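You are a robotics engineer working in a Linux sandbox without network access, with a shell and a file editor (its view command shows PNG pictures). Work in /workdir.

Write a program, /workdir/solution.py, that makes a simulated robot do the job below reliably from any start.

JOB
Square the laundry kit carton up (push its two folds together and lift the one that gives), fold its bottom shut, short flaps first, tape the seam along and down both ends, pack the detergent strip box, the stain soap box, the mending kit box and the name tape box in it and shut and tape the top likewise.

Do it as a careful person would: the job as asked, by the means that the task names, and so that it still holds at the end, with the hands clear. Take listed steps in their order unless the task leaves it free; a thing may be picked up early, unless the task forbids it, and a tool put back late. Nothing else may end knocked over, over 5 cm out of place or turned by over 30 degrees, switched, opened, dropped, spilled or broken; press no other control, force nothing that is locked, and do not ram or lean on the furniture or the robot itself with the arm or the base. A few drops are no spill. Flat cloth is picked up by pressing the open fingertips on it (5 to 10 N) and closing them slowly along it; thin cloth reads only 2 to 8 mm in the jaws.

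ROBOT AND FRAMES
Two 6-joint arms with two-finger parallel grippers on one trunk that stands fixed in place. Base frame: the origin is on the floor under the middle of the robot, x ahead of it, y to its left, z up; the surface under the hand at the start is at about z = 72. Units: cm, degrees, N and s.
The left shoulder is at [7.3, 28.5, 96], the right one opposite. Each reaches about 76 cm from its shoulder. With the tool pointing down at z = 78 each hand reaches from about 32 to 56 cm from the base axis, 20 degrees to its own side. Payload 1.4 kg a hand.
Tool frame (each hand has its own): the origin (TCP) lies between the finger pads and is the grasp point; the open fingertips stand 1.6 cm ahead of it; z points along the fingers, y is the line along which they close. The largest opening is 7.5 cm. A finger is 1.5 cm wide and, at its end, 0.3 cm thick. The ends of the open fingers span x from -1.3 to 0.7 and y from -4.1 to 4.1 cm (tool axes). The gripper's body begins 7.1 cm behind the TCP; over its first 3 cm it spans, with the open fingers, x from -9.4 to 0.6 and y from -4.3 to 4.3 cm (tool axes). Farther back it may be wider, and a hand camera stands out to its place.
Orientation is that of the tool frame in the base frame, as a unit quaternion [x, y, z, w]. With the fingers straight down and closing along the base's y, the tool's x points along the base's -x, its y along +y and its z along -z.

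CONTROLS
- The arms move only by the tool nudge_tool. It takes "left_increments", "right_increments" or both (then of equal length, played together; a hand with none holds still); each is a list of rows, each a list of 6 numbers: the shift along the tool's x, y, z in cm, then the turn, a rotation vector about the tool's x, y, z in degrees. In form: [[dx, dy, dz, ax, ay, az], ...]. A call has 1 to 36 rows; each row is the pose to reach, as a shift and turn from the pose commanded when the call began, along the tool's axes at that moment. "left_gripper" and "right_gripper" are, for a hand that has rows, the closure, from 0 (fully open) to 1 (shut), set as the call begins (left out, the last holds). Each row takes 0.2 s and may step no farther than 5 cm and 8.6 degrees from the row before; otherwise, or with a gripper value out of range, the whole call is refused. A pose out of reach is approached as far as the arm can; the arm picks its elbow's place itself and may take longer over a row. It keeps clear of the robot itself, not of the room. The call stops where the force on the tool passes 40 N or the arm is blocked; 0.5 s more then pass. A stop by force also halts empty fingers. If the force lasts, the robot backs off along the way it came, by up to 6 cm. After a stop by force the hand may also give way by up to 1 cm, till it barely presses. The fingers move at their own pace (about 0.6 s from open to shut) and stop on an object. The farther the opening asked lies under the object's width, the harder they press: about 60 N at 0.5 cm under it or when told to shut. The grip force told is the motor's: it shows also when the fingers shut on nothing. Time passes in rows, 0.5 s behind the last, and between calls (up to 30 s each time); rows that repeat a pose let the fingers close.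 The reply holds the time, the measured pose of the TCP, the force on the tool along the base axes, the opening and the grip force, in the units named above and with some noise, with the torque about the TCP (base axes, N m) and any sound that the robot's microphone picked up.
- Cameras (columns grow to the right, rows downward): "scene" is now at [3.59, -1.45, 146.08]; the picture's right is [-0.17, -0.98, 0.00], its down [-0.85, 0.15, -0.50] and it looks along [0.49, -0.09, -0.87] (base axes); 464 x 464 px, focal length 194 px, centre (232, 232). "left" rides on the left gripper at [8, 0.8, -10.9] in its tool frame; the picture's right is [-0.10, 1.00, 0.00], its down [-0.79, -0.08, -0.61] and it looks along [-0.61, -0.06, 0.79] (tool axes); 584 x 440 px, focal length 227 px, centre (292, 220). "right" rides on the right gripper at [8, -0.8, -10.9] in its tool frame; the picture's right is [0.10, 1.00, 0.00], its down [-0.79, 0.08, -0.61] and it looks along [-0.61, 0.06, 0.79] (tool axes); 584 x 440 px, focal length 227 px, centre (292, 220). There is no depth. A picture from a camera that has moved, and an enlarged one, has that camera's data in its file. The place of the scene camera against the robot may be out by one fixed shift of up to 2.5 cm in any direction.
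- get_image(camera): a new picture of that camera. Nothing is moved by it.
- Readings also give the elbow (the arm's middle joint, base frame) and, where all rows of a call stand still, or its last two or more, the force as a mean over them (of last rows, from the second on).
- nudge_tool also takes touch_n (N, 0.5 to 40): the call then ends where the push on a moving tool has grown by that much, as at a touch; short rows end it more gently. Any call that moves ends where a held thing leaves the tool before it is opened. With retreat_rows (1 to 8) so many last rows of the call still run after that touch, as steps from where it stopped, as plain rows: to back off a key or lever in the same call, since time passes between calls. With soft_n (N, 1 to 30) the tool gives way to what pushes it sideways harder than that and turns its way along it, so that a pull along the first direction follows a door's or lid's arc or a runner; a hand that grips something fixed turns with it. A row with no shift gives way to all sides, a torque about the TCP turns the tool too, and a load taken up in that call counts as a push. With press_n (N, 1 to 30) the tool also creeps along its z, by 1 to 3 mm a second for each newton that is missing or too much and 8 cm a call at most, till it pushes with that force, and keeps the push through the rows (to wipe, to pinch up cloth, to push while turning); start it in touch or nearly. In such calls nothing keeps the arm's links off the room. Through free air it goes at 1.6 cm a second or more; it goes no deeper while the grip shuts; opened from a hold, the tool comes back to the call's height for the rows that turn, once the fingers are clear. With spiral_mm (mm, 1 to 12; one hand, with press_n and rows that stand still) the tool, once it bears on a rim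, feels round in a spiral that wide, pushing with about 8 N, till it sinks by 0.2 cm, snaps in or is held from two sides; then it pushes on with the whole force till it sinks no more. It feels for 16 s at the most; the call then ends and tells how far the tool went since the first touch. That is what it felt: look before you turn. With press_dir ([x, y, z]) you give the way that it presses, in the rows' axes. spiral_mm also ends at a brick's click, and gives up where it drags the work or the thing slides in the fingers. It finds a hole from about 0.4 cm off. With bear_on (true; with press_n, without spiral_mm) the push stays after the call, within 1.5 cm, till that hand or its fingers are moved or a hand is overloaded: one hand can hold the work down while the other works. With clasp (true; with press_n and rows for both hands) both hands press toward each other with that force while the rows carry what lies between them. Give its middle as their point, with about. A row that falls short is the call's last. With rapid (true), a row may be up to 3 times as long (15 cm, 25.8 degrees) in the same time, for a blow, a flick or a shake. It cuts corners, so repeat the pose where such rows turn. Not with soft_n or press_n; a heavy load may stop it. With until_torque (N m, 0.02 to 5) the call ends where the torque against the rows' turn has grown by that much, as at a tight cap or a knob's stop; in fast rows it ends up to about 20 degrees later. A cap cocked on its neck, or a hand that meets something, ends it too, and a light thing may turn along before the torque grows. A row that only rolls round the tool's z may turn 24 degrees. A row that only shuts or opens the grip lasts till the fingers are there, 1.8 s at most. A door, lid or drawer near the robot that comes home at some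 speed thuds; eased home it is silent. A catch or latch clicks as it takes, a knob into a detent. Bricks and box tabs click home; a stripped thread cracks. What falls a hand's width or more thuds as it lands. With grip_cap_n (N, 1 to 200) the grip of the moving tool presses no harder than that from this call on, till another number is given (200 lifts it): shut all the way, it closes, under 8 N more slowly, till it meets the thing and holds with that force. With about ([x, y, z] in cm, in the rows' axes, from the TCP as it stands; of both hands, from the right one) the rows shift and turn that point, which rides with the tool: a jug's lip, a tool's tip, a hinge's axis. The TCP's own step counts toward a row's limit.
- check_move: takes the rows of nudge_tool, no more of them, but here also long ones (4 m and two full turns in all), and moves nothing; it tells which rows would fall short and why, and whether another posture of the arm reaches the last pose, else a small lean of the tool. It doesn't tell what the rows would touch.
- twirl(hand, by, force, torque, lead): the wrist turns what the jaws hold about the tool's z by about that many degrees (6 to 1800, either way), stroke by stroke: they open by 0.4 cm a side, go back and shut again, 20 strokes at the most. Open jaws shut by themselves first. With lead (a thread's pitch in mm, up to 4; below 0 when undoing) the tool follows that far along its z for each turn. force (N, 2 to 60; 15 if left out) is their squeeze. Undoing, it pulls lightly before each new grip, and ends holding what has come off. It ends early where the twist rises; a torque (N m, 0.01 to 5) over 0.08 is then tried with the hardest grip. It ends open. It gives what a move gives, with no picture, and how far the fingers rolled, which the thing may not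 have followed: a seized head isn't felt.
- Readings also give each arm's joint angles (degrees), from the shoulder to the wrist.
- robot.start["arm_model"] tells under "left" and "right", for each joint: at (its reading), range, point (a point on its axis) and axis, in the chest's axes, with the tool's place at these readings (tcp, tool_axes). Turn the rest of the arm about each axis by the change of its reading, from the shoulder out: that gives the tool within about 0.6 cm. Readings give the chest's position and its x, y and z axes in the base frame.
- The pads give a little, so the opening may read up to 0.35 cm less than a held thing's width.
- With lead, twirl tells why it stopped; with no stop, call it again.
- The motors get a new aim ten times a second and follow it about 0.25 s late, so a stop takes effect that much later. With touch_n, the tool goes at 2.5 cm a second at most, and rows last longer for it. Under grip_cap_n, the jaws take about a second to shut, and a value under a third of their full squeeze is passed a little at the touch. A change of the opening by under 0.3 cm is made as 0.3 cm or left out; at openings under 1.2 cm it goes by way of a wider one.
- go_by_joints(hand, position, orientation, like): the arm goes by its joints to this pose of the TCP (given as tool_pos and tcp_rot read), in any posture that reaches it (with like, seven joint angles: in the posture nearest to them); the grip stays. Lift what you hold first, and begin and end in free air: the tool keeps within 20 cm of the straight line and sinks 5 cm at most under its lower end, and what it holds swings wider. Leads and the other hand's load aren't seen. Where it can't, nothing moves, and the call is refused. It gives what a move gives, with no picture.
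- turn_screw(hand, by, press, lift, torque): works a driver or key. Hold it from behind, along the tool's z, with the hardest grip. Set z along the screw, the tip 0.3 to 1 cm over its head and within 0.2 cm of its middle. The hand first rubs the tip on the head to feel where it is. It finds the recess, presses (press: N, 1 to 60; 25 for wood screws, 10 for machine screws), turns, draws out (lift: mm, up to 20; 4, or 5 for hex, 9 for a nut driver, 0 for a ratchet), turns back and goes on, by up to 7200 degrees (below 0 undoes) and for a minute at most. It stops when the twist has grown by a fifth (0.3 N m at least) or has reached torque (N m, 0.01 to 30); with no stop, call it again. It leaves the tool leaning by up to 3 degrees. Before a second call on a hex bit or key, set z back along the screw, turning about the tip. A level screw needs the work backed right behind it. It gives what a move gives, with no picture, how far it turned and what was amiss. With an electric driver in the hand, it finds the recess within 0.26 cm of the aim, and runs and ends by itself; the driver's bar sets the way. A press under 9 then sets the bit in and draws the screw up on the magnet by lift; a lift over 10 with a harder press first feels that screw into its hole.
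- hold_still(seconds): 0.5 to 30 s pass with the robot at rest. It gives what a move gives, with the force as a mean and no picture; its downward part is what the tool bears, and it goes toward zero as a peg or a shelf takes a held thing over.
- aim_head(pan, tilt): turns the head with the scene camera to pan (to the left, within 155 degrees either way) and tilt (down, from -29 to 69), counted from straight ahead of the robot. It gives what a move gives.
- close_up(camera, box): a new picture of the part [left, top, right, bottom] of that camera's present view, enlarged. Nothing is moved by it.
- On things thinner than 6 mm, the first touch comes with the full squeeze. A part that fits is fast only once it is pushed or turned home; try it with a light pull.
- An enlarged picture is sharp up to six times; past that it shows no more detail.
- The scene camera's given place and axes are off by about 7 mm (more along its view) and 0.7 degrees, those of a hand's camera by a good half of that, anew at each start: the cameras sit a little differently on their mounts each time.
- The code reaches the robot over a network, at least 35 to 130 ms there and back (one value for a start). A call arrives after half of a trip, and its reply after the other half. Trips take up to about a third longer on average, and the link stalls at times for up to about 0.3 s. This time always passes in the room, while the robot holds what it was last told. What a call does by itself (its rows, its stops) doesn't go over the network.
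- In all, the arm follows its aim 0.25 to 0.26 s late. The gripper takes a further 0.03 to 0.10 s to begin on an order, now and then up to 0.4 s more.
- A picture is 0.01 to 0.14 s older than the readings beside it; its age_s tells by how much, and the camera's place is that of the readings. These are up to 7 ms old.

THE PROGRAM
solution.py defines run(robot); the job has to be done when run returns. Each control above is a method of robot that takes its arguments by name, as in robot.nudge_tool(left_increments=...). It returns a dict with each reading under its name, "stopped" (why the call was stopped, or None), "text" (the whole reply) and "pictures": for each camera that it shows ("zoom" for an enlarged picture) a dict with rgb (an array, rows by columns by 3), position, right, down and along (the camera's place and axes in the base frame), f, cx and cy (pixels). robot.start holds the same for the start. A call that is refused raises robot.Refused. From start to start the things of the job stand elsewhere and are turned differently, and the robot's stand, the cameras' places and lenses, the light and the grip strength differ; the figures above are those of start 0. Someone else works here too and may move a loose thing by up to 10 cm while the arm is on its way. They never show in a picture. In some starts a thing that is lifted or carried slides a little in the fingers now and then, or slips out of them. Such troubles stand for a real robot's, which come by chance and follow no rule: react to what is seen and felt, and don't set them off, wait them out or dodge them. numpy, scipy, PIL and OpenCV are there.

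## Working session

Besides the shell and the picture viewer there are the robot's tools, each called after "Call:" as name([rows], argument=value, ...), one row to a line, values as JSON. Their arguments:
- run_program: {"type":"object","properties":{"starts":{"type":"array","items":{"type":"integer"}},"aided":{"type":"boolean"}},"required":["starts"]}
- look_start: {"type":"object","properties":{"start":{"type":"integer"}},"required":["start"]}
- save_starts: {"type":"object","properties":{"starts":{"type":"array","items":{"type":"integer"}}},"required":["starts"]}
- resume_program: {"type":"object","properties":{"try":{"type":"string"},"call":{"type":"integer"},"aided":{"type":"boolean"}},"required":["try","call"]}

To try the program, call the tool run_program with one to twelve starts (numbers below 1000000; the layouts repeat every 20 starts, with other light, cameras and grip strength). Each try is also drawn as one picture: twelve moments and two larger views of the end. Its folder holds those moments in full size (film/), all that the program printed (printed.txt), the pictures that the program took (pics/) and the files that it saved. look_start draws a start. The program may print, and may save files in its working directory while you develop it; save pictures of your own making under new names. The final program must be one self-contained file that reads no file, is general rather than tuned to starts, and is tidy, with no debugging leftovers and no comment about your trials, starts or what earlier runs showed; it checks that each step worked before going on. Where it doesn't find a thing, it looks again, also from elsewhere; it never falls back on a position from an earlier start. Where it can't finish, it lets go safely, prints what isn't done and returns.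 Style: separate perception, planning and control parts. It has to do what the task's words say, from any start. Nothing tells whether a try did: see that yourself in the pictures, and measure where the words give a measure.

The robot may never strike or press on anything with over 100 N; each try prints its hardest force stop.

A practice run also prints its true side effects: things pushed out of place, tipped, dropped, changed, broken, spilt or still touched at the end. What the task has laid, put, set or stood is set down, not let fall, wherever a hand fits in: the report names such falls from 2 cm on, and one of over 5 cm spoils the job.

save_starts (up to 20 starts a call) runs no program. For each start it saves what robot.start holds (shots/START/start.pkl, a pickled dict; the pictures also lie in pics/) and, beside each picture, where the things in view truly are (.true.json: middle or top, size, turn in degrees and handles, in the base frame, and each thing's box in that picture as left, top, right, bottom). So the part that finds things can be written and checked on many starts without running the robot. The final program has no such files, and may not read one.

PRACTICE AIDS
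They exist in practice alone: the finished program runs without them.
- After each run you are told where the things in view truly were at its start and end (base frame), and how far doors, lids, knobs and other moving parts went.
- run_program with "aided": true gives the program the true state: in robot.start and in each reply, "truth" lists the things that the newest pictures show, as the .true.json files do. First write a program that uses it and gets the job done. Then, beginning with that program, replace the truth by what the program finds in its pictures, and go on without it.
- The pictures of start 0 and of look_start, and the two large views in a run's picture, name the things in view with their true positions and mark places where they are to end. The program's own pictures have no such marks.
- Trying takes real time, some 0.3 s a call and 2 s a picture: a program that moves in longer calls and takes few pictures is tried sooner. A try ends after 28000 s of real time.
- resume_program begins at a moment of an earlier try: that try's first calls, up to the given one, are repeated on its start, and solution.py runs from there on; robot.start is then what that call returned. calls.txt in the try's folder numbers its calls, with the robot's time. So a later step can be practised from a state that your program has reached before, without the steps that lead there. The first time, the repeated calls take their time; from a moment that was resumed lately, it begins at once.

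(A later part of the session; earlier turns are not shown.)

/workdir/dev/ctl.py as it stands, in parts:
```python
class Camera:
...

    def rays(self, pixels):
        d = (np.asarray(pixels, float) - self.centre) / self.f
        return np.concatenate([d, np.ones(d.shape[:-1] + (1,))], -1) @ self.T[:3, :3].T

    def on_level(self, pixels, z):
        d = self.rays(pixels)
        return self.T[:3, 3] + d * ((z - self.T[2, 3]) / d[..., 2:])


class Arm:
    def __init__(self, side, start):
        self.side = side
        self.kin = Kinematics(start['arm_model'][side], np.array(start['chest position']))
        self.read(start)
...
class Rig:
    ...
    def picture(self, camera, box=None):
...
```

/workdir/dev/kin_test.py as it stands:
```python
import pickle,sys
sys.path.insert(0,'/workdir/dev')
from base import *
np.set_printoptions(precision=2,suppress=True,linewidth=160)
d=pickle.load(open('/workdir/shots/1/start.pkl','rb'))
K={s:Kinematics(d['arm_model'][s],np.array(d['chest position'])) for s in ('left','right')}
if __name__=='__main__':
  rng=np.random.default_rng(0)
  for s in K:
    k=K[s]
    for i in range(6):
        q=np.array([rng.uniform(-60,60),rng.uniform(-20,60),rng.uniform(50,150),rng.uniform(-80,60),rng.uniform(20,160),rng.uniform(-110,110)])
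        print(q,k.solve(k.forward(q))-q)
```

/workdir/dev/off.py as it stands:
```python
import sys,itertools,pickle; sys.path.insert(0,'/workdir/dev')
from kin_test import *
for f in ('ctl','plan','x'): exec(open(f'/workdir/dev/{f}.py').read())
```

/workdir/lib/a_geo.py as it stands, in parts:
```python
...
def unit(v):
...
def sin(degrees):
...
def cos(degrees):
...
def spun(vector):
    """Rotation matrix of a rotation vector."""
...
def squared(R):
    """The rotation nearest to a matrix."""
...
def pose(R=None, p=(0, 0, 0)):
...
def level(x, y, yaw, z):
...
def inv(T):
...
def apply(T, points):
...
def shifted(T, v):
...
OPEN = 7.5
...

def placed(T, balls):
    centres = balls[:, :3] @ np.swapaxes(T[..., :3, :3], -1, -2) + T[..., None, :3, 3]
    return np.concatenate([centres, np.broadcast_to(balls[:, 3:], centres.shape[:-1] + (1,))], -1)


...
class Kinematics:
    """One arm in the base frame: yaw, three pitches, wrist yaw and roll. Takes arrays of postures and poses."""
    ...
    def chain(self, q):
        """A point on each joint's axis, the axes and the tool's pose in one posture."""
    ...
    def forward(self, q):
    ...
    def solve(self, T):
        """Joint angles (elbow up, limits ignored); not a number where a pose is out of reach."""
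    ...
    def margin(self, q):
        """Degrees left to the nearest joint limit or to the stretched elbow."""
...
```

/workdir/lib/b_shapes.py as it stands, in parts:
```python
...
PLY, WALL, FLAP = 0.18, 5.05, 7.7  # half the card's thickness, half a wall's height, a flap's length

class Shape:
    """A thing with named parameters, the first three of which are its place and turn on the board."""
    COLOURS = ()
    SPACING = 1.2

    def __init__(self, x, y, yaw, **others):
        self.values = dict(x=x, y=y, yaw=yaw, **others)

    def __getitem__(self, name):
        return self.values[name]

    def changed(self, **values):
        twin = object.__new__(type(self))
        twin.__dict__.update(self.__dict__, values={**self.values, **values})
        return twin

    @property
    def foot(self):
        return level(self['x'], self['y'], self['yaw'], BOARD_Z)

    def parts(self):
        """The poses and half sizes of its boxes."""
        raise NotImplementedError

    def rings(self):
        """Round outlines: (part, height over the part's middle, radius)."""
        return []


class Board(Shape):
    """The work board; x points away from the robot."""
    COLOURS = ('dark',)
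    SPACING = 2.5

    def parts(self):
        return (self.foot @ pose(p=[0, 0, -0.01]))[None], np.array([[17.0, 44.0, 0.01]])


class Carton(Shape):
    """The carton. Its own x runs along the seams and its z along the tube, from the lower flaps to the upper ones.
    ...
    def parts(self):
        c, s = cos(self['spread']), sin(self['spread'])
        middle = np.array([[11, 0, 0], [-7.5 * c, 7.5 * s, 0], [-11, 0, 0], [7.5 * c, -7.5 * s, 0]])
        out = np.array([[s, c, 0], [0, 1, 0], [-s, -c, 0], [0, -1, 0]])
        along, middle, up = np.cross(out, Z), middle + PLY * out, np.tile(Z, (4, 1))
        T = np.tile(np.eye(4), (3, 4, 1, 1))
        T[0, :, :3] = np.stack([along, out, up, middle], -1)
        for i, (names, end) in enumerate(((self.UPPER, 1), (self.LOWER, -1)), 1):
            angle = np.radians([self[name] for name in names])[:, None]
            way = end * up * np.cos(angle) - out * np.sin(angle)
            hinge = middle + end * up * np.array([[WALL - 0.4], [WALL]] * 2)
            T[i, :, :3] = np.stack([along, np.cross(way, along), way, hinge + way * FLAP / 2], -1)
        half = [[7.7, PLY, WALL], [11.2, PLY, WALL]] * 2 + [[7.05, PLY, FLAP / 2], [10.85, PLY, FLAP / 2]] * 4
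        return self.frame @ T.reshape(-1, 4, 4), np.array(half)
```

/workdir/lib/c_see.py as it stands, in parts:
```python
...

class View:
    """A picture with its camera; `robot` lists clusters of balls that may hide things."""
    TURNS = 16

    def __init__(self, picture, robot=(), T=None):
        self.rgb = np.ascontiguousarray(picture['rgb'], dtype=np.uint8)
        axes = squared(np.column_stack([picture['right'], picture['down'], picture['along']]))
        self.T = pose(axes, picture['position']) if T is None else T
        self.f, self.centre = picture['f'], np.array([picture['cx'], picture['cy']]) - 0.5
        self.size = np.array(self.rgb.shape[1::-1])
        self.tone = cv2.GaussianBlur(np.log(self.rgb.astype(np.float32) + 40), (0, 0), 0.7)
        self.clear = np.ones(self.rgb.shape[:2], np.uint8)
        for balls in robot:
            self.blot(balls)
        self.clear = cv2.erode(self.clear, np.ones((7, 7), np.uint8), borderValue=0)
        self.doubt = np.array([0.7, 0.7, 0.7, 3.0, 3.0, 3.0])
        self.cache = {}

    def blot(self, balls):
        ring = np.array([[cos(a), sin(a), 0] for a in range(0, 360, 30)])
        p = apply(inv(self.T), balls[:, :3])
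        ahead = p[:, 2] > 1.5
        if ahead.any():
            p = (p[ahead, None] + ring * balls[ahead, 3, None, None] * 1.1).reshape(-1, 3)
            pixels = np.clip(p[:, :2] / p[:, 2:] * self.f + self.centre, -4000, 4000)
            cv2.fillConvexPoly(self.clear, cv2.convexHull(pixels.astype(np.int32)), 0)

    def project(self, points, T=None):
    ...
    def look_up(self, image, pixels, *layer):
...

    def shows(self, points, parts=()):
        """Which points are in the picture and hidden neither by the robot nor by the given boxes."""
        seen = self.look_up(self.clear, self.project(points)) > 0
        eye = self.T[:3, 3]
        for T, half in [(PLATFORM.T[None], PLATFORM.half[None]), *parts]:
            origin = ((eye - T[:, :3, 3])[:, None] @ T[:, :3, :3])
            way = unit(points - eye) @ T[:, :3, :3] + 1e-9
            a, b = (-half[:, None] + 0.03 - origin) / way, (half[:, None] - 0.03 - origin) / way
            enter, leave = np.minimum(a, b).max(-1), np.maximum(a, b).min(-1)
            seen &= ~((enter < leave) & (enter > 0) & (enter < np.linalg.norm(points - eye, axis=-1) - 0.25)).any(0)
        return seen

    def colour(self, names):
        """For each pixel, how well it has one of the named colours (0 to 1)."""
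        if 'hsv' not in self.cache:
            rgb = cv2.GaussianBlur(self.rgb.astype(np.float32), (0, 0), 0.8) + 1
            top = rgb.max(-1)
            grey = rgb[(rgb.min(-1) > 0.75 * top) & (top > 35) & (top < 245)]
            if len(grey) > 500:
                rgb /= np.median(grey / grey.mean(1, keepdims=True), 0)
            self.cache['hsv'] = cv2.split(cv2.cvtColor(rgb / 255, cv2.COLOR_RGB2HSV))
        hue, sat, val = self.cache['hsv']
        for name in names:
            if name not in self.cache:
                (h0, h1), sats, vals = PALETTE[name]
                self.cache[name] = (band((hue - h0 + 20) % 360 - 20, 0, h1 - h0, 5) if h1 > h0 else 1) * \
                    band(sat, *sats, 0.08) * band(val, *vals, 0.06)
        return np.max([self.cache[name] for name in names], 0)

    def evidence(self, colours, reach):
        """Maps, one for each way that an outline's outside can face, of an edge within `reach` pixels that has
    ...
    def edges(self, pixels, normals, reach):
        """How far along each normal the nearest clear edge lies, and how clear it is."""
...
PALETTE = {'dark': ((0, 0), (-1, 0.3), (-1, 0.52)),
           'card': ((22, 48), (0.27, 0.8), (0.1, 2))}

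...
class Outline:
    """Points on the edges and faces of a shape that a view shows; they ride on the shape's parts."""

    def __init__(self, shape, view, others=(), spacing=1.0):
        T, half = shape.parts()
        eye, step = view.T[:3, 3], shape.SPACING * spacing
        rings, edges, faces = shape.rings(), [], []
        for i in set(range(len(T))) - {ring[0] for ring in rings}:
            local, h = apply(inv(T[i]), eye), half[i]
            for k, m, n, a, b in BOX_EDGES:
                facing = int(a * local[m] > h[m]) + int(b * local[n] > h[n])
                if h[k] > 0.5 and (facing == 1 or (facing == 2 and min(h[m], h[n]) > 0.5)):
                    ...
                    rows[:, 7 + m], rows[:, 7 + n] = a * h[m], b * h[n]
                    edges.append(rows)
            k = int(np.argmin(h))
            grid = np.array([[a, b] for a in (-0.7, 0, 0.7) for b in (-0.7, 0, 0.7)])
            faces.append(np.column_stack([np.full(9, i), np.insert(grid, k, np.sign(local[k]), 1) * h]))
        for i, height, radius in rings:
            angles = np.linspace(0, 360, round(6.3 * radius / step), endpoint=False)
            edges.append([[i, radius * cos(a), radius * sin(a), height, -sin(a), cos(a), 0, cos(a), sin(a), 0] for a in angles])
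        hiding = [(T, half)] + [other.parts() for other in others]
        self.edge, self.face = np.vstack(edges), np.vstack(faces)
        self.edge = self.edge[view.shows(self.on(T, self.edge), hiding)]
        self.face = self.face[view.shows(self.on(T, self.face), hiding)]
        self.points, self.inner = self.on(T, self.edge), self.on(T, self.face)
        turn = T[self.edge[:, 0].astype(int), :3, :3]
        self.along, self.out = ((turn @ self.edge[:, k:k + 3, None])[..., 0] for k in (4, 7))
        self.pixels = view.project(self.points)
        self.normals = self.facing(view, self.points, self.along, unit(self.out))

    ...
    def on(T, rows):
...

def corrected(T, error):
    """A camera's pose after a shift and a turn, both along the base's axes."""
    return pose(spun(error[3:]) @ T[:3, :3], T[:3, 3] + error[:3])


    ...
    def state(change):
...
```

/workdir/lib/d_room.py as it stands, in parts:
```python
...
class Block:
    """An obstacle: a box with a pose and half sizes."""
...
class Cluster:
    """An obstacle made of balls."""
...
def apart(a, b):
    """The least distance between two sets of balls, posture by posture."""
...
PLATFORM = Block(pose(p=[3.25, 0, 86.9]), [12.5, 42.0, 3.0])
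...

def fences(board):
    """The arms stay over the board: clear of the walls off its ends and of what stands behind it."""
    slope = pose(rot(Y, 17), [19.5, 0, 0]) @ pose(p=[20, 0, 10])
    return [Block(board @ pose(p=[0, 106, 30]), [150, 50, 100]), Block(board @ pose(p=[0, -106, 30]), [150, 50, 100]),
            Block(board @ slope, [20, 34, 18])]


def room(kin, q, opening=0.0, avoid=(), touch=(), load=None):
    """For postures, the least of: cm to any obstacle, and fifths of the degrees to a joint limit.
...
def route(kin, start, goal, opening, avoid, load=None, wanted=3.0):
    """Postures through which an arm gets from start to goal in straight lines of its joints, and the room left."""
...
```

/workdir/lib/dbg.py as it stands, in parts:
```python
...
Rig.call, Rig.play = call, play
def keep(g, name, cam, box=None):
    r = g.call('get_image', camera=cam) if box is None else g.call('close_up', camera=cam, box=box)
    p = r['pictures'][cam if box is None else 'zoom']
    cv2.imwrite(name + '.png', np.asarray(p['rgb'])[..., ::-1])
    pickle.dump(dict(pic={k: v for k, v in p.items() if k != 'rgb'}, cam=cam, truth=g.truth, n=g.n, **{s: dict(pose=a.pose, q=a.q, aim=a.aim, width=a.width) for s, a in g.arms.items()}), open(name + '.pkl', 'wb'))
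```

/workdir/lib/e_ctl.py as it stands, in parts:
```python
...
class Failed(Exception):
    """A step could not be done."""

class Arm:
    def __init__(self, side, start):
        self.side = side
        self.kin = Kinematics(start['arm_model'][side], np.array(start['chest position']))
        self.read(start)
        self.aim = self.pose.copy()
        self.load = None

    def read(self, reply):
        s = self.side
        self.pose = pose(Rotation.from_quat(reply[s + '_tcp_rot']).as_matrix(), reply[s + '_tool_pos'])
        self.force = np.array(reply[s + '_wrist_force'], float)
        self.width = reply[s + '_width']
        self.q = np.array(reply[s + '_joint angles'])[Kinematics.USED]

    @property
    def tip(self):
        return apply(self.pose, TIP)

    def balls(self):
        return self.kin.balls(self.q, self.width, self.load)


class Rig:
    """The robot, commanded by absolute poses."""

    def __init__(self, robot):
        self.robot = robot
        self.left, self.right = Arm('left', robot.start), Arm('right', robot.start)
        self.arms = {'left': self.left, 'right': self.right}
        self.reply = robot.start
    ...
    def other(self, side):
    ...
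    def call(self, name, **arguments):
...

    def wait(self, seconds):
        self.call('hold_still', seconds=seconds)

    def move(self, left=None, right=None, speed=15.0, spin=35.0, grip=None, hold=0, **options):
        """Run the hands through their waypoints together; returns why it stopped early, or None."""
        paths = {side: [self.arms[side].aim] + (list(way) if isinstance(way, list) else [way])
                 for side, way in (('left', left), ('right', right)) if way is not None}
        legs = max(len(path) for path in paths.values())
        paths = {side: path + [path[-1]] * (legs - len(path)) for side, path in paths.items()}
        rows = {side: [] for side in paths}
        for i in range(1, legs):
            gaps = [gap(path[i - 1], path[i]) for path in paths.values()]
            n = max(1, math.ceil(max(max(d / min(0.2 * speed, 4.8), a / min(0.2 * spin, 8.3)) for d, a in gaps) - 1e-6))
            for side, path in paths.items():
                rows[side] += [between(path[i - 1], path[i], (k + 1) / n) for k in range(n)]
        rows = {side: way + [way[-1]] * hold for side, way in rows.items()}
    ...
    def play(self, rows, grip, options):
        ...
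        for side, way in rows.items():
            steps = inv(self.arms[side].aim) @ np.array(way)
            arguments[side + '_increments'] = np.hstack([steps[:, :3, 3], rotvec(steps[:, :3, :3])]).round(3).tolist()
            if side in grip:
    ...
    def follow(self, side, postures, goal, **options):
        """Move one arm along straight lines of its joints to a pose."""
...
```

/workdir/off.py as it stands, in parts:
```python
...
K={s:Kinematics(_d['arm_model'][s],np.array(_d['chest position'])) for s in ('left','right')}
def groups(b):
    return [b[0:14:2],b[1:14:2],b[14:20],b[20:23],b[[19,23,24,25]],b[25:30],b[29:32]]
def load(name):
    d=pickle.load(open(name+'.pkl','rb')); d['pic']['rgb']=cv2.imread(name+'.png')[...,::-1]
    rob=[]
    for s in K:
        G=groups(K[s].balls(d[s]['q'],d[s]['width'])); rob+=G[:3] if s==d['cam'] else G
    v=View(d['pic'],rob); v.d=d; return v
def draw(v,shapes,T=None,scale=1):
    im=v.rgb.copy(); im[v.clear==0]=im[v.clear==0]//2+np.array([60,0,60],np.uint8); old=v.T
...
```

```bash
cd /workdir; python3 - <<'E'
import re
s=open('lib/b_shapes.py').read()
s=s.replace("np.array([[17.0, 44.0, 0.01]])","np.array([[16.5, 43.5, 0.01]])").replace('"""The work board; x points','"""The black face of the work board; x points')
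s=s.replace("[[7.7, PLY, WALL], [11.2, PLY, WALL]] * 2 + [[7.05, PLY, FLAP / 2], [10.85, PLY, FLAP / 2]] * 4","[[7.6, PLY, WALL], [11.1, PLY, WALL]] * 2 + [[7.2, PLY, FLAP / 2], [10.7, PLY, FLAP / 2]] * 4")
s=s.replace('''        return []

''','''        return []

    def bounds(self):
        """The pose and half sizes of an upright box round it."""
        T, half = self.parts()
        corners = apply(inv(self.foot), ((CORNERS * half[:, None]) @ np.swapaxes(T[:, :3, :3], 1, 2) + T[:, None, :3, 3]))
        low, high = corners.min((0, 1)), corners.max((0, 1))
        return self.foot @ pose(p=(low + high) / 2), (high - low) / 2

''',1)
s=s.replace("\n\nclass Shape:","CORNERS = np.array(list(itertools.product((-1, 1), repeat=3)))\n\n\nclass Shape:")
s+='''

class Packet(Shape):
    """One of the small boxes; x runs along it."""
    SPACING = 0.6
    KINDS = {'detergent strip box': ((12.0, 5.5, 2.8), 'teal'), 'stain soap box': ((8.5, 5.2, 3.0), 'yellow'),
             'mending kit box': ((8.0, 5.0, 2.2), 'red'), 'name tape box': ((9.0, 3.4, 2.4), 'blue')}

    def __init__(self, x, y, yaw, name, floor=0.0):
        super().__init__(x, y, yaw, floor=floor)
        self.name, self.half, self.COLOURS = name, np.array(self.KINDS[name][0]) / 2, self.KINDS[name][1:]

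    @property
    def middle(self):
        return shifted(self.foot, Z * (self['floor'] + self.half[2]))

    def parts(self):
        return self.middle[None], self.half[None]


class Gun(Shape):
    """The tape gun on its side. The origin is under the roll's middle and x points from the handle to the roller."""
    COLOURS = ('red', 'amber')
    SPACING = 0.8
    MIDDLE = 2.9
    ROLLER = np.array([11.0, -6.0, MIDDLE])
    HANDLE = np.array([-12.1, -2.45, MIDDLE])
    BALLS = np.array([[-17.5, -2.45, 2.9, 1.9], [-14, -2.45, 2.9, 1.9], [-10.5, -2.45, 2.9, 1.9], [-6, -3.5, 1, 2.2],
                      [11, -6, 1.5, 1.6], [11, -6, 4.3, 1.6], [5, -4, 1.2, 2.5], [5, -4, 4.3, 2.0], [9.5, -3, 2.9, 2]] +
                     [[3 * cos(a), 3 * sin(a), 2.9, 3.4] for a in range(0, 360, 60)])

    def parts(self):
        T = np.array([self.foot @ pose(p=self.HANDLE), self.foot @ pose(p=[0, 0, self.MIDDLE])])
        return T, np.array([[6.4, 1.2, 1.6], [3.9, 3.9, 2.4]])

    def rings(self):
        return [(1, 2.45, 5.5), (1, 2.5, 3.7)]
'''
open('lib/b_shapes.py','w').write(s)

s=open('lib/c_see.py').read()
a=s.index("    def __init__(self, picture"); b=s.index("    def blot")
s=s[:a]+'''    def __init__(self, picture, robot=()):
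        self.rgb = np.ascontiguousarray(picture['rgb'], dtype=np.uint8)
        self.T = camera_pose(picture)
        self.f, self.centre = picture['f'], np.array([picture['cx'], picture['cy']]) - 0.5
        self.size = np.array(self.rgb.shape[1::-1])
        self.tone = cv2.GaussianBlur(np.log(self.rgb.astype(np.float32) + 40), (0, 0), 0.7)
        grid = np.stack(np.meshgrid(*(np.arange(1.5, n, 4) for n in self.size)), -1)
        covered = hidden(self.T[:3, 3], self.T[:3, 3] + 500 * self.rays(grid.reshape(-1, 2)), PLATFORM.T[None], PLATFORM.half[None])
        self.clear = cv2.resize((~covered).reshape(grid.shape[:2]).astype(np.uint8), self.rgb.shape[1::-1])
        for balls in robot:
            self.blot(balls)
        self.clear = cv2.erode(self.clear, np.ones((7, 7), np.uint8), borderValue=0)
        self.doubt = np.array([0.2, 0.2, 0.2, 0.4, 0.4, 0.4])
        self.coupling = None
        self.cache = {}

'''+s[b:]
s=s.replace('''class View:''','''def camera_pose(picture):
    return pose(squared(np.column_stack([picture['right'], picture['down'], picture['along']])), picture['position'])


def hidden(eye, points, T, half):
    """Which points lie behind one of some boxes, seen from the eye."""
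    origin = (eye - T[:, :3, 3])[:, None] @ T[:, :3, :3]
    way = unit(points - eye) @ T[:, :3, :3] + 1e-9
    a, b = (0.03 - half[:, None] - origin) / way, (half[:, None] - 0.03 - origin) / way
    enter, leave = np.minimum(a, b).max(-1), np.maximum(a, b).min(-1)
    return ((enter < leave) & (enter > 0) & (enter < np.linalg.norm(points - eye, axis=-1) - 0.25)).any(0)


class View:''')
a=s.index("    def shows"); b=s.index("    def colour")
s=s[:a]+'''    def rays(self, pixels):
        d = (np.asarray(pixels, float) - self.centre) / self.f
        return unit(np.concatenate([d, np.ones(d.shape[:-1] + (1,))], -1)) @ self.T[:3, :3].T

    def shows(self, points):
        """Which points are in the picture and not behind the robot."""
        return self.look_up(self.clear, self.project(points)) > 0

    def scale(self, point):
        """Pixels per cm at a point."""
        return self.f / max(np.linalg.norm(np.asarray(point) - self.T[:3, 3]), 5.0)

'''+s[b:]
s=s.replace("def __init__(self, shape, view, others=(), spacing=1.0):","def __init__(self, shape, view, others=(), spacing=1.0, whole=False):")
s=s.replace('''        hiding = [(T, half)] + [other.parts() for other in others]
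        self.edge, self.face = np.vstack(edges), np.vstack(faces)
        self.edge = self.edge[view.shows(self.on(T, self.edge), hiding)]
        self.face = self.face[view.shows(self.on(T, self.face), hiding)]
''','''        hiding = [np.concatenate(each) for each in zip((T, half), *(other.parts() for other in others))]

        def visible(rows):
            points = self.on(T, rows)
            return rows[~hidden(eye, points, *hiding) & (whole | view.shows(points))]

        self.edge, self.face = visible(np.vstack(edges)), visible(np.vstack(faces))
''')
s=s.replace("""           'card': ((22, 48), (0.27, 0.8), (0.1, 2))}""","""           'card': ((22, 48), (0.27, 0.8), (0.1, 2)),
           'amber': ((20, 44), (0.62, 2), (0.12, 2)),
           'red': ((340, 372), (0.3, 2), (0.15, 2)),
           'yellow': ((45, 66), (0.5, 2), (0.15, 2)),
           'teal': ((165, 198), (0.35, 2), (0.1, 2)),
           'blue': ((208, 240), (0.35, 2), (0.12, 2))}""")
a=s.index("def corrected")
s=s[:a]+'''def agreement(shape, views, within, shifts=np.zeros((1, 3)), others=(), spacing=1.5, parts=None):
    """For each shift of a shape, the evidence summed over its visible points, and their number."""
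    total, count = np.zeros(len(shifts)), np.zeros(len(shifts))
    for view in views:
        line = Outline(shape, view, others, spacing, whole=True)
        reach = int(np.clip(2 ** round(math.log2(within * view.scale(shape.foot[:3, 3]))), 1, 16))
        maps = view.evidence(shape.COLOURS, reach)
        turn = np.rint(np.arctan2(line.normals[:, 1], line.normals[:, 0]) * View.TURNS / (2 * np.pi)).astype(int) % View.TURNS
        layers, points = np.concatenate([turn, np.full(len(line.inner), View.TURNS)]), np.vstack([line.points, line.inner])
        if parts is not None:
            chosen = np.isin(np.concatenate([line.edge[:, 0], line.face[:, 0]]), parts)
            layers, points = layers[chosen], points[chosen]
        pixels = view.project(points + shifts[:, None])
        seen = view.look_up(view.clear, pixels)
        total += (view.look_up(maps, pixels, layers) * seen).sum(1)
        count += seen.sum(1)
    return total, count


def quality(shape, views, within=0.25, others=(), parts=None):
    """The mean evidence for a shape where it stands."""
    total, count = agreement(shape, views, within, others=others, spacing=1.0, parts=parts)
    return float(total[0] / (count[0] + 8))


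def search(shape, views, span, turn, step, within=None, others=(), keep=1):
    """The likeliest places for a shape within `span` cm (along its own x and y) and `turn` degrees of where it is."""
    axes = [np.linspace(-s, s, 2 * math.ceil(s / step) + 1) for s in np.broadcast_to(span, 2)]
    shifts = np.stack([*np.meshgrid(*axes), np.zeros((len(axes[1]), len(axes[0])))], -1).reshape(-1, 3) @ shape.foot[:3, :3].T
    radius = np.linalg.norm(shape.bounds()[1][:2])
    yaws = shape['yaw'] + np.linspace(-turn, turn, 2 * math.ceil(math.radians(turn) * radius / step / 1.5) + 1)
    merit = []
    for yaw in yaws:
        total, count = agreement(shape.changed(yaw=yaw), views, within or 0.7 * step, shifts, others, 2.0)
        merit.append(total - 0.35 * count)
    merit, found = np.array(merit), []
    for _ in range(keep):
        i, j = np.unravel_index(np.argmax(merit), merit.shape)
        found.append(shape.changed(x=shape['x'] + shifts[j, 0], y=shape['y'] + shifts[j, 1], yaw=yaws[i]))
        near = np.hypot(np.radians(yaws - yaws[i])[:, None] * radius / 1.5, np.linalg.norm(shifts - shifts[j], axis=1))
        merit[near < 2.5 * step] = -np.inf
    return found


def corrected(T, error):
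    """A camera's pose after a shift and a turn, both along the base's axes."""
    return pose(spun(error[3:]) @ T[:3, :3], T[:3, 3] + error[:3])


def refine(shapes, doubts, views, reaches=(8, 6, 4, 3, 2), others=(), common=(), errors=None):
    """Fit shapes to the edges in the views, each camera giving way within its doubt.

    `doubts` names each shape's free parameters with their spreads. `common` holds the spreads of errors that act on
    the cameras through their `coupling`. Returns the shapes, those errors and each camera's whole error."""
    free = [(i, name, spread) for i, doubt in enumerate(doubts) for name, spread in doubt.items()]
    spreads = np.concatenate([[spread for *_, spread in free], common] + [view.doubt for view in views])
    shared, n = slice(len(free), len(free) + len(common)), len(spreads)
    maps = np.zeros((len(views), 6, n))
    for v, view in enumerate(views):
        maps[v, :, shared.stop + 6 * v:shared.stop + 6 * v + 6] = np.eye(6)
        if len(common):
            maps[v, :, shared] = view.coupling
    change, given = np.zeros(n), [view.T for view in views]
    if errors is not None:
        change[shared.stop:] = np.ravel(errors)

    def moved():
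        now = [shape.changed() for shape in shapes]
        for (i, name, _), amount in zip(free, change):
            now[i].values[name] += amount
        return now

    for reach in reaches:
        now = moved()
        nudged = [now[i].changed(**{name: now[i][name] + 0.05}).parts()[0] for i, name, _ in free]
        rows, offsets, weights = [np.zeros((0, n))], [[]], [[]]
        for view, T, to_camera in zip(views, given, maps):
            view.T = corrected(T, to_camera @ change)
            for i, shape in enumerate(now):
                line = Outline(shape, view, [*now[:i], *now[i + 1:], *others])
                if not len(line.points):
                    continue

                def slope(points):
                    return ((view.project(points) - line.pixels) * line.normals).sum(-1) / 0.05

                turns = np.cross(math.radians(0.05) * np.eye(3)[:, None], line.points - view.T[:3, 3])
                J = np.vstack([slope(line.points - 0.05 * np.eye(3)[:, None]), slope(line.points - turns)]).T @ to_camera
                for k in range(len(free)):
                    if free[k][0] == i:
                        J[:, k] = slope(Outline.on(nudged[k], line.edge))
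                offset, clear = view.edges(line.pixels, line.normals, reach)
                own = view.look_up(view.colour(shape.COLOURS), line.pixels + line.normals * (offset[:, None] - 2.5))
                rows.append(J)
                offsets.append(offset)
                weights.append(clear * (0.15 + 0.85 * own))
            view.T = T
        J, offset, weight, step = np.vstack(rows), np.concatenate(offsets), np.concatenate(weights), np.zeros(n)
        for scale in (1.0, 0.6, 0.35, 0.3):
            width = max(scale * reach, 0.8)
            w = weight / (1 + ((offset - J @ step) / width) ** 2) ** 2 / (2 + width * width)
            step = np.linalg.solve((J.T * w) @ J + np.diag(spreads ** -2.0), (J.T * w) @ offset - change / spreads ** 2)
        change += step
    return moved(), change[shared], maps @ change
'''
open('lib/c_see.py','w').write(s)

s=open('lib/a_geo.py').read()
s=s.replace('''def placed(T''','''def limbs(balls):
    """An arm's balls in convex groups; the first three are what its own camera sees of it."""
    return [balls[0:14:2], balls[1:14:2], balls[14:20], balls[20:23], balls[[19, 23, 24, 25]], balls[25:30], balls[29:32]]


def placed(T''')
open('lib/a_geo.py','w').write(s)
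s=open('off.py').read()
a=s.index('def groups'); b=s.index('def load')
s=(s[:a]+s[b:]).replace('groups(','limbs(')
open('off.py','w').write(s)
E
cat > t_first.py <<'E'
exec(open('/workdir/off.py').read())
def start_views(i):
    d=pickle.load(open(f'shots/{i}/start.pkl','rb')); V=[]
    k={s:Kinematics(d['arm_model'][s],np.array(d['chest position'])) for s in K}
    for cam,p in d['pictures'].items():
        rob=[]
        for s in K:
            G=limbs(k[s].balls(np.array(d[s+'_joint angles'])[Kinematics.USED],7.5)); rob+=G[:3] if s==cam else G
        V.append(View(p,rob))
    T={}
    for j in (i%20,i%20+20):
      for cam in ('scene','left','right'):
        th=json.load(open(f'shots/{j}/pics/000_{cam}.true.json')); th=th if isinstance(th,list) else th['things']; T.update({t['name']:t for t in th})
    return V,T
if __name__=='__main__':
  for i in range(40):
    V,T=start_views(i); b=T['black work board']; t=time.time()
    c=search(Carton(36,-12,70,'lying',spread=2),V,(22,16),50,3,2.5)[0]
    c=search(c,V,4,8,1.5,2)[0]
    B=search(Board(c['x'],c['y'],c['yaw']-90),V,(8,16),24,2,2,[c])[0]
    w=T.get('laundry kit carton left wall') or T['laundry kit carton back wall']; e=T.get('laundry kit carton'); 
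    cc=apply(level(*e['centre'][:2],e['yaw']+90,0),[0,-7.5,0]) if e else np.zeros(3)
    print(i,'C',np.array([c['x']-cc[0],c['y']-cc[1],c['yaw']-(e or b)['yaw']-180]).round(1) if e else '?','B',np.array([B['x']-b['centre'][0],B['y']-b['centre'][1],B['yaw']-b['yaw']-90]).round(1),round(time.time()-t,1),end=' | ' if i%2==0 else '\n')
E
python3 t_first.py
```

```text
0 C [ 0.3 -0.1  3. ] B [ 0.4 -1.6  6.4] 1.3 | 1 C [ 8.1 -0.7  2. ] B [-0.8 -7.6 -1.4] 1.4
2 C [-0.4  1.1  0. ] B [-1.3  0.1  0. ] 1.3 | 3 C [-1.1  1.6  0. ] B [-0.   2.6  0. ] 1.5
4 C [0.3 0.8 1. ] B [1.3 1.9 1. ] 1.2 | 5 C [-0.4 -1.2 -2. ] B [-1.5 -0.2 -2. ] 1.4
6 C [ 1.1 -1.5  1. ] B [ 0.1 -2.5  1. ] 1.5 | 7 C [-2.3 -0.7 -2. ] B [-0.6 10.2 -2. ] 1.3
8 C [-0.  -0.1 -2. ] B [ 1.3  4.8 -2. ] 1.4 | 9 C ? B [0.7 1.7 1.6] 1.4
10 C ? B [-1.   0.7 -2. ] 1.4 | 11 C [-1.2  0.6 -1. ] B [-0.2 -0.4 -1. ] 1.2
12 C [ 1.1 -0.1  0. ] B [2.1 0.9 3.4] 1.3 | 13 C [-0.2  1.   1. ] B [-1.2  2.  -2.4] 1.1
14 C [-0.   0.2  0. ] B [1.  1.2 0. ] 1.0 | 15 C [ 1.4 -0.6  0. ] B [ 0.4 -1.6  0. ] 1.3
16 C [-1.5 -0.2 -1. ] B [-1.3 17.4 -3.1] 1.3 | 17 C [ 0.1 -0.4 -1. ] B [ 1.  12.6 -1. ] 1.3
18 C [-2.3 -0.3 -3. ] B [ 0.5 -3.6  0.4] 1.1 | 19 C [-0.7  0.2  2. ] B [ 0.4 -0.8 -1.4] 1.3
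20 C [0.7 0.1 7. ] B [-0.6 -0.1  3.6] 1.4 | 21 C [-0.3 -0.5 -2. ] B [ 0.  -9.6  1.4] 1.5
22 C [-1.3 -0.2  0. ] B [-2.2 -1.2  0. ] 1.3 | 23 C [-1.1  1.6  0. ] B [-2.   2.6  0. ] 1.4
24 C [0.5 0.  1. ] B [ 1.6 -0.9  1. ] 1.4 | 25 C [-0.4 -1.2 -2. ] B [-1.5 -4.2 -2. ] 1.4
26 C [ 1.1 -0.1  5. ] B [ 0.3 -1.1  1.6] 1.5 | 27 C [-0.9 -0.7 -2. ] B [ 0.8 12.2 -2. ] 1.3
28 C [-0.  -0.1 -2. ] B [ 1.3  4.8 -2. ] 1.3 | 29 C ? B [ 0.8 -1.1  1. ] 1.2
30 C ? B [0.8 1.6 0.9] 1.3 | 31 C [-0.3  0.5 -1. ] B [-1.2  3.5 -1. ] 1.4
32 C [ 1.1 -0.1  4. ] B [2.1 1.  4. ] 1.4 | 33 C [1.1 1.  1. ] B [0.2 2.  1. ] 1.2
34 C [-0.   0.2  0. ] B [1.  1.2 0. ] 1.0 | 35 C [1.  0.7 0. ] B [ 2.  -0.3  0. ] 1.3
36 C [-0.2  0.3 -1. ] B [ 1.1 -0.5  0.3] 1.1 | 37 C [ 0.1 -0.4  3. ] B [-0.9 -1.4 -0.4] 1.0
38 C [-1.  -0.3  1. ] B [-1.9 -1.3 -2.4] 1.1 | 39 C [-0.7  0.2  6. ] B [ 0.5 -0.6  2.6] 1.2
```

```bash
cd /workdir; python3 - <<'E'
s=open('lib/e_ctl.py').read()
a=s.index("class Arm:"); b=s.index("    @property\n    def tip")
s=s[:a]+'''class Arm:
    """One arm's state. Its poses are the true ones: `offsets` is what its joints stand off their readings."""

    def __init__(self, side, start):
        self.side, self.way = side, 1 if side == 'left' else -1
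        self.kin = Kinematics(start['arm_model'][side], np.array(start['chest position']))
        self.offsets, self.load = np.zeros(6), None
        self.read(start)
        self.aim = self.pose.copy()
        self.mount = inv(self.pose) @ camera_pose(start['pictures'][side])

    def offset(self, T, sign):
        q = self.kin.solve(T)
        moved = self.kin.forward(np.nan_to_num(q) + sign * self.offsets)
        return np.where(np.isnan(q).any(-1)[..., None, None], T, moved)

    def calibrate(self, offsets, mount):
        aim, now = self.offset(np.array([self.aim, self.pose]), -1)
        self.kin.range = self.kin.range + offsets[:, None]
        self.offsets, self.q, self.mount = self.offsets + offsets, self.q + offsets, self.mount @ mount
        self.aim, self.pose = self.offset(np.array([aim, now]), 1)

    def read(self, reply):
        s = self.side
        self.pose = self.offset(pose(Rotation.from_quat(reply[s + '_tcp_rot']).as_matrix(), reply[s + '_tool_pos']), 1)
        self.force = np.array(reply[s + '_wrist_force'], float)
        self.width = reply[s + '_width']
        self.q = np.array(reply[s + '_joint angles'])[Kinematics.USED] + self.offsets

'''+s[b:]
s=s.replace("""            steps = inv(self.arms[side].aim) @ np.array(way)
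""","""            told = self.arms[side].offset(np.array([self.arms[side].aim] + way), -1)
            steps = inv(told[0]) @ told[1:]
""")
s=s.replace("max(d / min(0.2 * speed, 4.8), a / min(0.2 * spin, 8.3))","max(d / min(0.2 * speed, 4.5), a / min(0.2 * spin, 8.0))")
s=s.replace('''    def wait(self''','''    def settle(self, side):
        """Tell an arm its aim afresh, so that the steps that follow count from a known pose."""
        arm = self.arms[side]
        told = arm.offset(arm.aim, -1)
        self.call('go_by_joints', hand=side, position=told[:3, 3].tolist(),
                  orientation=Rotation.from_matrix(told[:3, :3]).as_quat().tolist(), like=self.reply[side + '_joint angles'])

    def wait(self''')
open('lib/e_ctl.py','w').write(s)

s=open('lib/d_room.py').read()
s=s.replace('''def fences(board):''','''def fences(board, margin=0.0):''').replace("[150, 50, 100]","[150, 50 + margin, 100]")
s+='''

def vantages(kin, mount, lens, points, avoid, near=22.0, far=42.0, steep=60.0):
    """Postures from which a hand's camera sees some points, and how good each is; `lens` is a view of that camera."""
    chance, n = np.random.default_rng(1), 9000
    azimuth, roll = chance.uniform(0, 2 * np.pi, (2, n, 1))
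    rise, distance = np.radians(chance.uniform(30, 89, (n, 1))), chance.uniform(near, far, (n, 1))
    ray = np.hstack([np.cos(azimuth) * np.cos(rise), np.sin(azimuth) * np.cos(rise), -np.sin(rise)])
    side = unit(np.cross(ray, Z))
    side = side * np.cos(roll) + np.cross(ray, side) * np.sin(roll)
    T = np.tile(np.eye(4), (n, 1, 1))
    T[:, :3, :3] = np.stack([np.cross(side, ray), side, ray], -1) @ Rotation.from_rotvec(Y * chance.uniform(0.2, 0.45, (n, 1))).as_matrix()
    T[:, :3, 3] = points.mean(0) - ray * distance - T[:, :3, :3] @ mount[:3, 3]
    q = kin.solve(T)
    able = np.flatnonzero(kin.margin(q) > 10)
    able = able[room(kin, q[able], OPEN, avoid) > 2] if len(able) else able
    seen = np.array([np.mean(lens.look_up(lens.clear, lens.project(points, eye)) *
                             ~hidden(eye[:3, 3], points, PLATFORM.T[None], PLATFORM.half[None] + 1)) for eye in T[able] @ mount])
    merit = 10 * seen - 0.05 * np.abs(np.degrees(rise[able, 0]) - steep) - 0.04 * distance[able, 0]
    return q[able], merit + (np.minimum(room(kin, q[able], OPEN, avoid), 4.5) if len(able) else 0)
'''
open('lib/d_room.py','w').write(s)
s=open('lib/c_see.py').read()
s=s.replace("def __init__(self, picture, robot=()):","def __init__(self, picture, robot=(), T=None):").replace("self.T = camera_pose(picture)\n","self.T = camera_pose(picture) if T is None else T\n")
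open('lib/c_see.py','w').write(s)
E
cat > lib/f_cell.py <<'E'


# ======================================================================================
# The work cell: where things are, looking at them and moving among them
# ======================================================================================

class Cell(Rig):
    """The robot together with what it knows of its surroundings."""

    def __init__(self, robot):
        super().__init__(robot)
        self.board, self.carton, self.gun, self.packets = None, None, None, {}
        self.margin = 4.0
        self.scene_error = np.zeros(6)
        self.lenses = {}
        for side, arm in self.arms.items():
            far_off = shifted(arm.pose, 200 * Z)
            own = limbs(arm.balls() + [0, 0, 200, 0])[:3]
            self.lenses[side] = View(robot.start['pictures'][side], own, far_off @ arm.mount)

    # ---- moving

    def loose(self):
        return [thing for thing in (self.carton, self.gun, *self.packets.values()) if thing is not None]

    def obstacles(self, but=()):
        found = fences(self.board.foot, self.margin)
        for thing in self.loose():
            if not any(thing is skipped for skipped in but):
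                found.append(Cluster(placed(thing.foot, Gun.BALLS)) if isinstance(thing, Gun) else Block(*thing.bounds()))
        return found

    def go(self, side, goal, opening=None, but=(), **options):
        """Take one hand to a pose through free air."""
        arm = self.arms[side]
        width = arm.width if opening is None else max(opening, arm.width)
        for _ in range(3):
            start, end = arm.kin.solve(arm.aim), arm.kin.solve(goal)
            if arm.kin.margin(end) < -3:
                raise Failed(f'the {side} hand cannot reach where it is needed')
            avoid = self.obstacles(but) + [Block(self.board.foot, [60, 60, 0.01]), Cluster(self.other(side).balls())]
            postures, left = route(arm.kin, arm.q if np.isnan(start).any() else start, end, width, avoid, arm.load)
            if left < 0.5 and self.make_way(self.other(side).side, arm.kin.balls(np.linspace(arm.q, end, 5), width, arm.load)):
                continue
            if not self.follow(side, postures, goal, grip=None if opening is None else {side: opening}, **options):
                return
            self.move(**{side: shifted(arm.pose, 3 * Z)}, speed=8)
        raise Failed(f'the {side} arm is blocked')

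    def go_both(self, left, right, opening=None, **options):
        """Take both hands to their poses, together if the straight ways are free."""
        goals = {'left': left, 'right': right}
        ways = {side: np.linspace(arm.kin.solve(arm.aim), arm.kin.solve(goals[side]), 24) for side, arm in self.arms.items()}
        balls = {side: arm.kin.balls(ways[side], OPEN, arm.load) for side, arm in self.arms.items()}
        rooms = [room(arm.kin, ways[side], OPEN, self.obstacles(), load=arm.load) for side, arm in self.arms.items()]
        if all(r.min() > min(2.5, r[0] - 0.3, r[-1] - 0.3) for r in rooms + [apart(balls['left'], balls['right']) - 1]):
            n = max(2, int(max(np.abs(way[-1] - way[0]).max() for way in ways.values()) / 5.5) + 2)
            rows = {side: list(arm.kin.forward(np.linspace(ways[side][0], ways[side][-1], n)[1:-1])) + [goals[side]]
                    for side, arm in self.arms.items()}
            grip = None if opening is None else dict.fromkeys(self.arms, opening)
            if not self.move(**rows, **{'speed': 22, 'spin': 42, 'grip': grip, **options}):
                return
        first = max(self.arms, key=lambda side: apart(balls[side][-1], self.other(side).balls()))
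        for side in (first, self.other(first).side):
            self.go(side, goals[side], opening, **options)

    def make_way(self, side, balls, wanted=5.0):
        """Move an idle arm off the space that the other one needs; True if it moved."""
        arm, needed = self.arms[side], Cluster(np.reshape(balls, (-1, 4)))
        if needed.distance(arm.balls()) > wanted - 1:
            return False
        chance = np.random.default_rng(2)
        q = chance.uniform([-60, -45, 50, 10, 55, -60], [60, 30, 135, 78, 125, 60], (1500, 6))
        q[:, 0] += arm.kin.STRAIGHT[0] + 20 * arm.way * -arm.kin.signs[0]
        free = room(arm.kin, q, arm.width, self.obstacles() + [Cluster(self.other(side).balls())], load=arm.load)
        q, free = q[free > 2], free[free > 2]
        if not len(q):
            return False
        merit = np.minimum(needed.distance(arm.kin.balls(q, arm.width, arm.load)), wanted + 2) + np.minimum(free, 4)
        best = q[np.argmax(merit - 0.02 * np.abs(q - arm.q).sum(1))]
        avoid = self.obstacles() + [Cluster(self.other(side).balls())]
        return not self.follow(side, route(arm.kin, arm.q, best, arm.width, avoid, arm.load)[0], arm.kin.forward(best))

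    # ---- looking

    def view_of(self, camera, picture):
        robot = []
        for side, arm in self.arms.items():
            balls = arm.balls()
            robot += limbs(balls)[:3 if side == camera else None] + ([] if arm.load is None else [balls[-len(arm.load):]])
        if camera == 'scene':
            view = View(picture, robot, corrected(camera_pose(picture), self.scene_error))
        else:
            view = View(picture, robot, self.arms[camera].pose @ self.arms[camera].mount)
            view.posture = self.arms[camera].q
        view.camera = camera
        return view

    def view(self, camera):
        return self.view_of(camera, self.call('get_image', camera=camera)['pictures'][camera])

    def vantage(self, side, points, unlike=(), avoid=(), **where):
        """A pose from which a hand sees the points, near its present one and unlike the given postures."""
        arm = self.arms[side]
        q, merit = vantages(arm.kin, arm.mount, self.lenses[side], points, self.obstacles() + list(avoid), **where)
        if not len(q):
            return None
        merit -= 0.004 * np.abs(q - arm.q).sum(1)
        for taken in unlike:
            merit -= 4 * np.exp(-np.sum(((q - taken) / [22, 30, 30, 30, 22, 45]) ** 2, 1))
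        return arm.kin.forward(q[np.argmax(merit)])

    def look_from(self, side, points, **where):
        other = self.other(side)
        T = self.vantage(side, points, avoid=[Cluster(other.balls() + [0, 0, 0, 1])], **where)
        if T is None:
            self.make_way(other.side, np.column_stack([points + 15 * Z, np.full(len(points), 10)]))
            T = self.vantage(side, points, avoid=[Cluster(other.balls())], **where)
        if T is not None:
            self.go(side, T, OPEN if self.arms[side].load is None else None, hold=2)
        return self.view(side)

    def patch(self, x, y, half_x, half_y, height=0.0):
        """Points over a part of the board."""
        return apply(self.board.foot, [[x + i * half_x, y + j * half_y, height] for i in (-1, 0, 1) for j in (-1, 0, 1)])

    # ---- the first survey

    def survey(self):
        """Find the board and the flat carton, and calibrate the arms and cameras on them."""
        views = [self.view_of(camera, picture) for camera, picture in self.robot.start['pictures'].items()]
        carton = search(Carton(36, -12, 70, 'lying', spread=2), views, (22, 16), 50, 3, 2.5)[0]
        carton = search(carton, views, 4, 8, 1.5, 2)[0]
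        board = search(Board(carton['x'], carton['y'], carton['yaw'] - 90), views, (8, 0), 24, 2, 2, [carton])[0]
        self.board, self.carton = board, Carton(carton['x'], carton['y'], carton['yaw'], 'stilts')
        self.gun = Gun(*apply(board.foot, [3, -33, 0])[:2], board['yaw'])
        views = []
        for side, places in (('right', ((0, 0, 14, 20), (0, 0, 12, 18), (0, 6, 14, 18), (0, -8, 14, 16), (0, -26, 15, 18))),
                             ('left', ((0, 0, 14, 20), (0, 0, 12, 18), (0, -3, 14, 18), (0, 12, 14, 16), (2, 26, 16, 18)))):
            for place in places:
                if side == 'right' and not views:
                    self.make_way('left', np.column_stack([self.patch(-6, -6, 8, 10, 25), np.full(9, 8)]))
                taken = [view.posture for view in views if view.camera == side]
                views.append(self.look_from(side, self.patch(*place), unlike=taken, near=28, far=48))
        self.gun = None
        views.append(self.view('scene'))
        self.board, self.carton = self.calibrate(board, carton, views)
        self.margin = 0.0
        return views

    def calibrate(self, board, carton, views):
        """Fit the joints' offsets, the cameras' mounts, the board and the carton to many views at once."""
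        place = dict(x=5, y=5, yaw=8)
        spreads = np.tile([1.2, 1.5, 1.5, 3, 2, 2, 0.25, 0.25, 0.25, 0.3, 0.3, 0.3], 2)
        for _ in range(2):
            carton = search(carton, views, 12, 20, 2, 2)[0]
        board = search(board, views, (6, 14), 10, 1.5, 2, [carton])[0]
        for slack, reaches in ((4, (24, 20, 16, 12, 9, 6, 4)), (1, (12, 8, 6, 4, 3)), (1, (5, 3, 2, 2))):
            for view in views:
                view.coupling = np.zeros((6, 24))
                view.doubt = np.array([1.5, 1.5, 1.5, 0.7, 0.7, 0.7])
                if view.camera != 'scene':
                    points, axes, _ = self.arms[view.camera].kin.chain(view.posture)
                    own = view.coupling[:, :12] if view.camera == 'left' else view.coupling[:, 12:]
                    own[:3, :6], own[3:, :6] = np.radians(np.cross(axes, view.T[:3, 3] - points)).T, axes.T
                    own[:3, 6:9] = own[3:, 9:] = view.T[:3, :3]
                    view.doubt = np.array([0.1, 0.1, 0.1, 0.25, 0.25, 0.25]) * slack
            (board, carton), common, errors = refine([board, carton], [place, place], views, reaches, common=spreads)
            for arm, own in zip((self.left, self.right), common.reshape(2, 12)):
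                arm.calibrate(own[:6], pose(spun(own[9:]), own[6:9]))
                for view in views:
                    if view.camera == arm.side:
                        view.posture = view.posture + own[:6]
                        view.T = arm.kin.forward(view.posture) @ arm.mount
            spreads = spreads * 0.4
        for view, error in zip(views, errors):
            view.doubt = np.array([0.2, 0.2, 0.2, 0.4, 0.4, 0.4])
            if view.camera == 'scene':
                self.scene_error, view.T = error, corrected(view.T, error)
        return board, carton
E
python3 - <<'E'
s=open('/workdir/lib/dbg.py').read()
a=s.index("def keep")
s=s[:a]+'''_view_of = Cell.view_of
def view_of(self, camera, picture):
    v = _view_of(self, camera, picture); v.n = self.n
    name = f'v{self.n:03d}{camera[0]}'
    cv2.imwrite(name + '.png', v.rgb[..., ::-1])
    pickle.dump(dict(pic={k: x for k, x in picture.items() if k != 'rgb'}, T=v.T, clear=np.packbits(v.clear), cam=camera, truth=getattr(self, 'truth', {}), board=self.board and self.board.values,
                     carton=self.carton and (self.carton.values, self.carton.stance), posture=getattr(v, 'posture', None), tag=getattr(self, 'tag', '')), open(name + '.pkl', 'wb'))
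    return v
Cell.view_of = view_of
SKIP = ('robot', 'lenses', 'reply', 'saved')
def flat(o):
    if isinstance(o, (Shape, Arm, Kinematics)): return ('obj', type(o).__name__, flat(o.__dict__))
    if isinstance(o, dict): return {k: flat(v) for k, v in o.items()}
    return o
def unflat(o):
    if isinstance(o, tuple) and len(o) == 3 and isinstance(o[0], str) and o[0] == 'obj':
        x = object.__new__(globals()[o[1]]); x.__dict__.update(unflat(o[2])); return x
    if isinstance(o, dict): return {k: unflat(v) for k, v in o.items()}
    return o
def mark(self, tag=''):
    self.saved = getattr(self, 'saved', {})
    self.saved[self.n] = pickle.dumps(flat({k: v for k, v in self.__dict__.items() if k not in SKIP + ('left', 'right')}))
    pickle.dump(self.saved, open('state.pkl', 'wb')); print('== MARK', tag, self.n, self.reply['t'])
def resumed(cls, robot, run, n):
    import glob
    d = glob.glob(f'/workdir/runs/{run}*')[0]
    class R: start = pickle.load(open(f'/workdir/shots/1/start.pkl', 'rb'))
    g = cls(R); g.robot = robot; g.saved = pickle.load(open(d + '/state.pkl', 'rb'))
    g.__dict__.update(unflat(pickle.loads(g.saved[n]))); g.left, g.right = g.arms['left'], g.arms['right']
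    if 'left_tool_pos' in robot.start: g.reply = robot.start
    return g
Cell.mark = mark
'''
open('/workdir/lib/dbg.py','w').write(s)
s=open('/workdir/off.py').read()
s=s.replace("'e_')","'e_','f_')")
a=s.index('def load'); b=s.index('def draw')
s=s[:a]+'''def load(name):
    d=pickle.load(open(name+'.pkl','rb')); d['pic']['rgb']=cv2.imread(name+'.png')[...,::-1]
    v=View(d['pic'],(),d['T']); v.clear=np.unpackbits(d['clear'])[:v.clear.size].reshape(v.clear.shape); v.d=d; v.camera=d['cam']; v.posture=d['posture']; return v
'''+s[b:]
open('/workdir/off.py','w').write(s)
E
cat > lib/x2.py <<'E'
def run(robot):
    g=Cell(robot); T={t['name']:t for t in robot.start['truth']}; t=time.time()
    V=g.survey(); b=T['black work board']; print(time.time()-t)
    print('board',np.array([g.board['x']-b['centre'][0],g.board['y']-b['centre'][1],g.board['yaw']-b['yaw']-90]),[a.offsets for a in g.arms.values()],g.scene_error)
    print('q',np.array([quality(g.carton,[v]) for v in V]),np.array([quality(g.board,[v],others=[g.carton]) for v in V]))
    g.mark('survey')
    for side,a in g.arms.items():
        print((a.pose-a.aim)[:3,3]); g.settle(side); print((a.pose-a.aim)[:3,3],g.reply['t'])
    g.move(right=shifted(g.right.aim,[0,0,1])); print((a.pose-a.aim)[:3,3])
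E
./mk a_ b_ c_ d_ e_ f_ dbg x2
```

```text
(no output)
```

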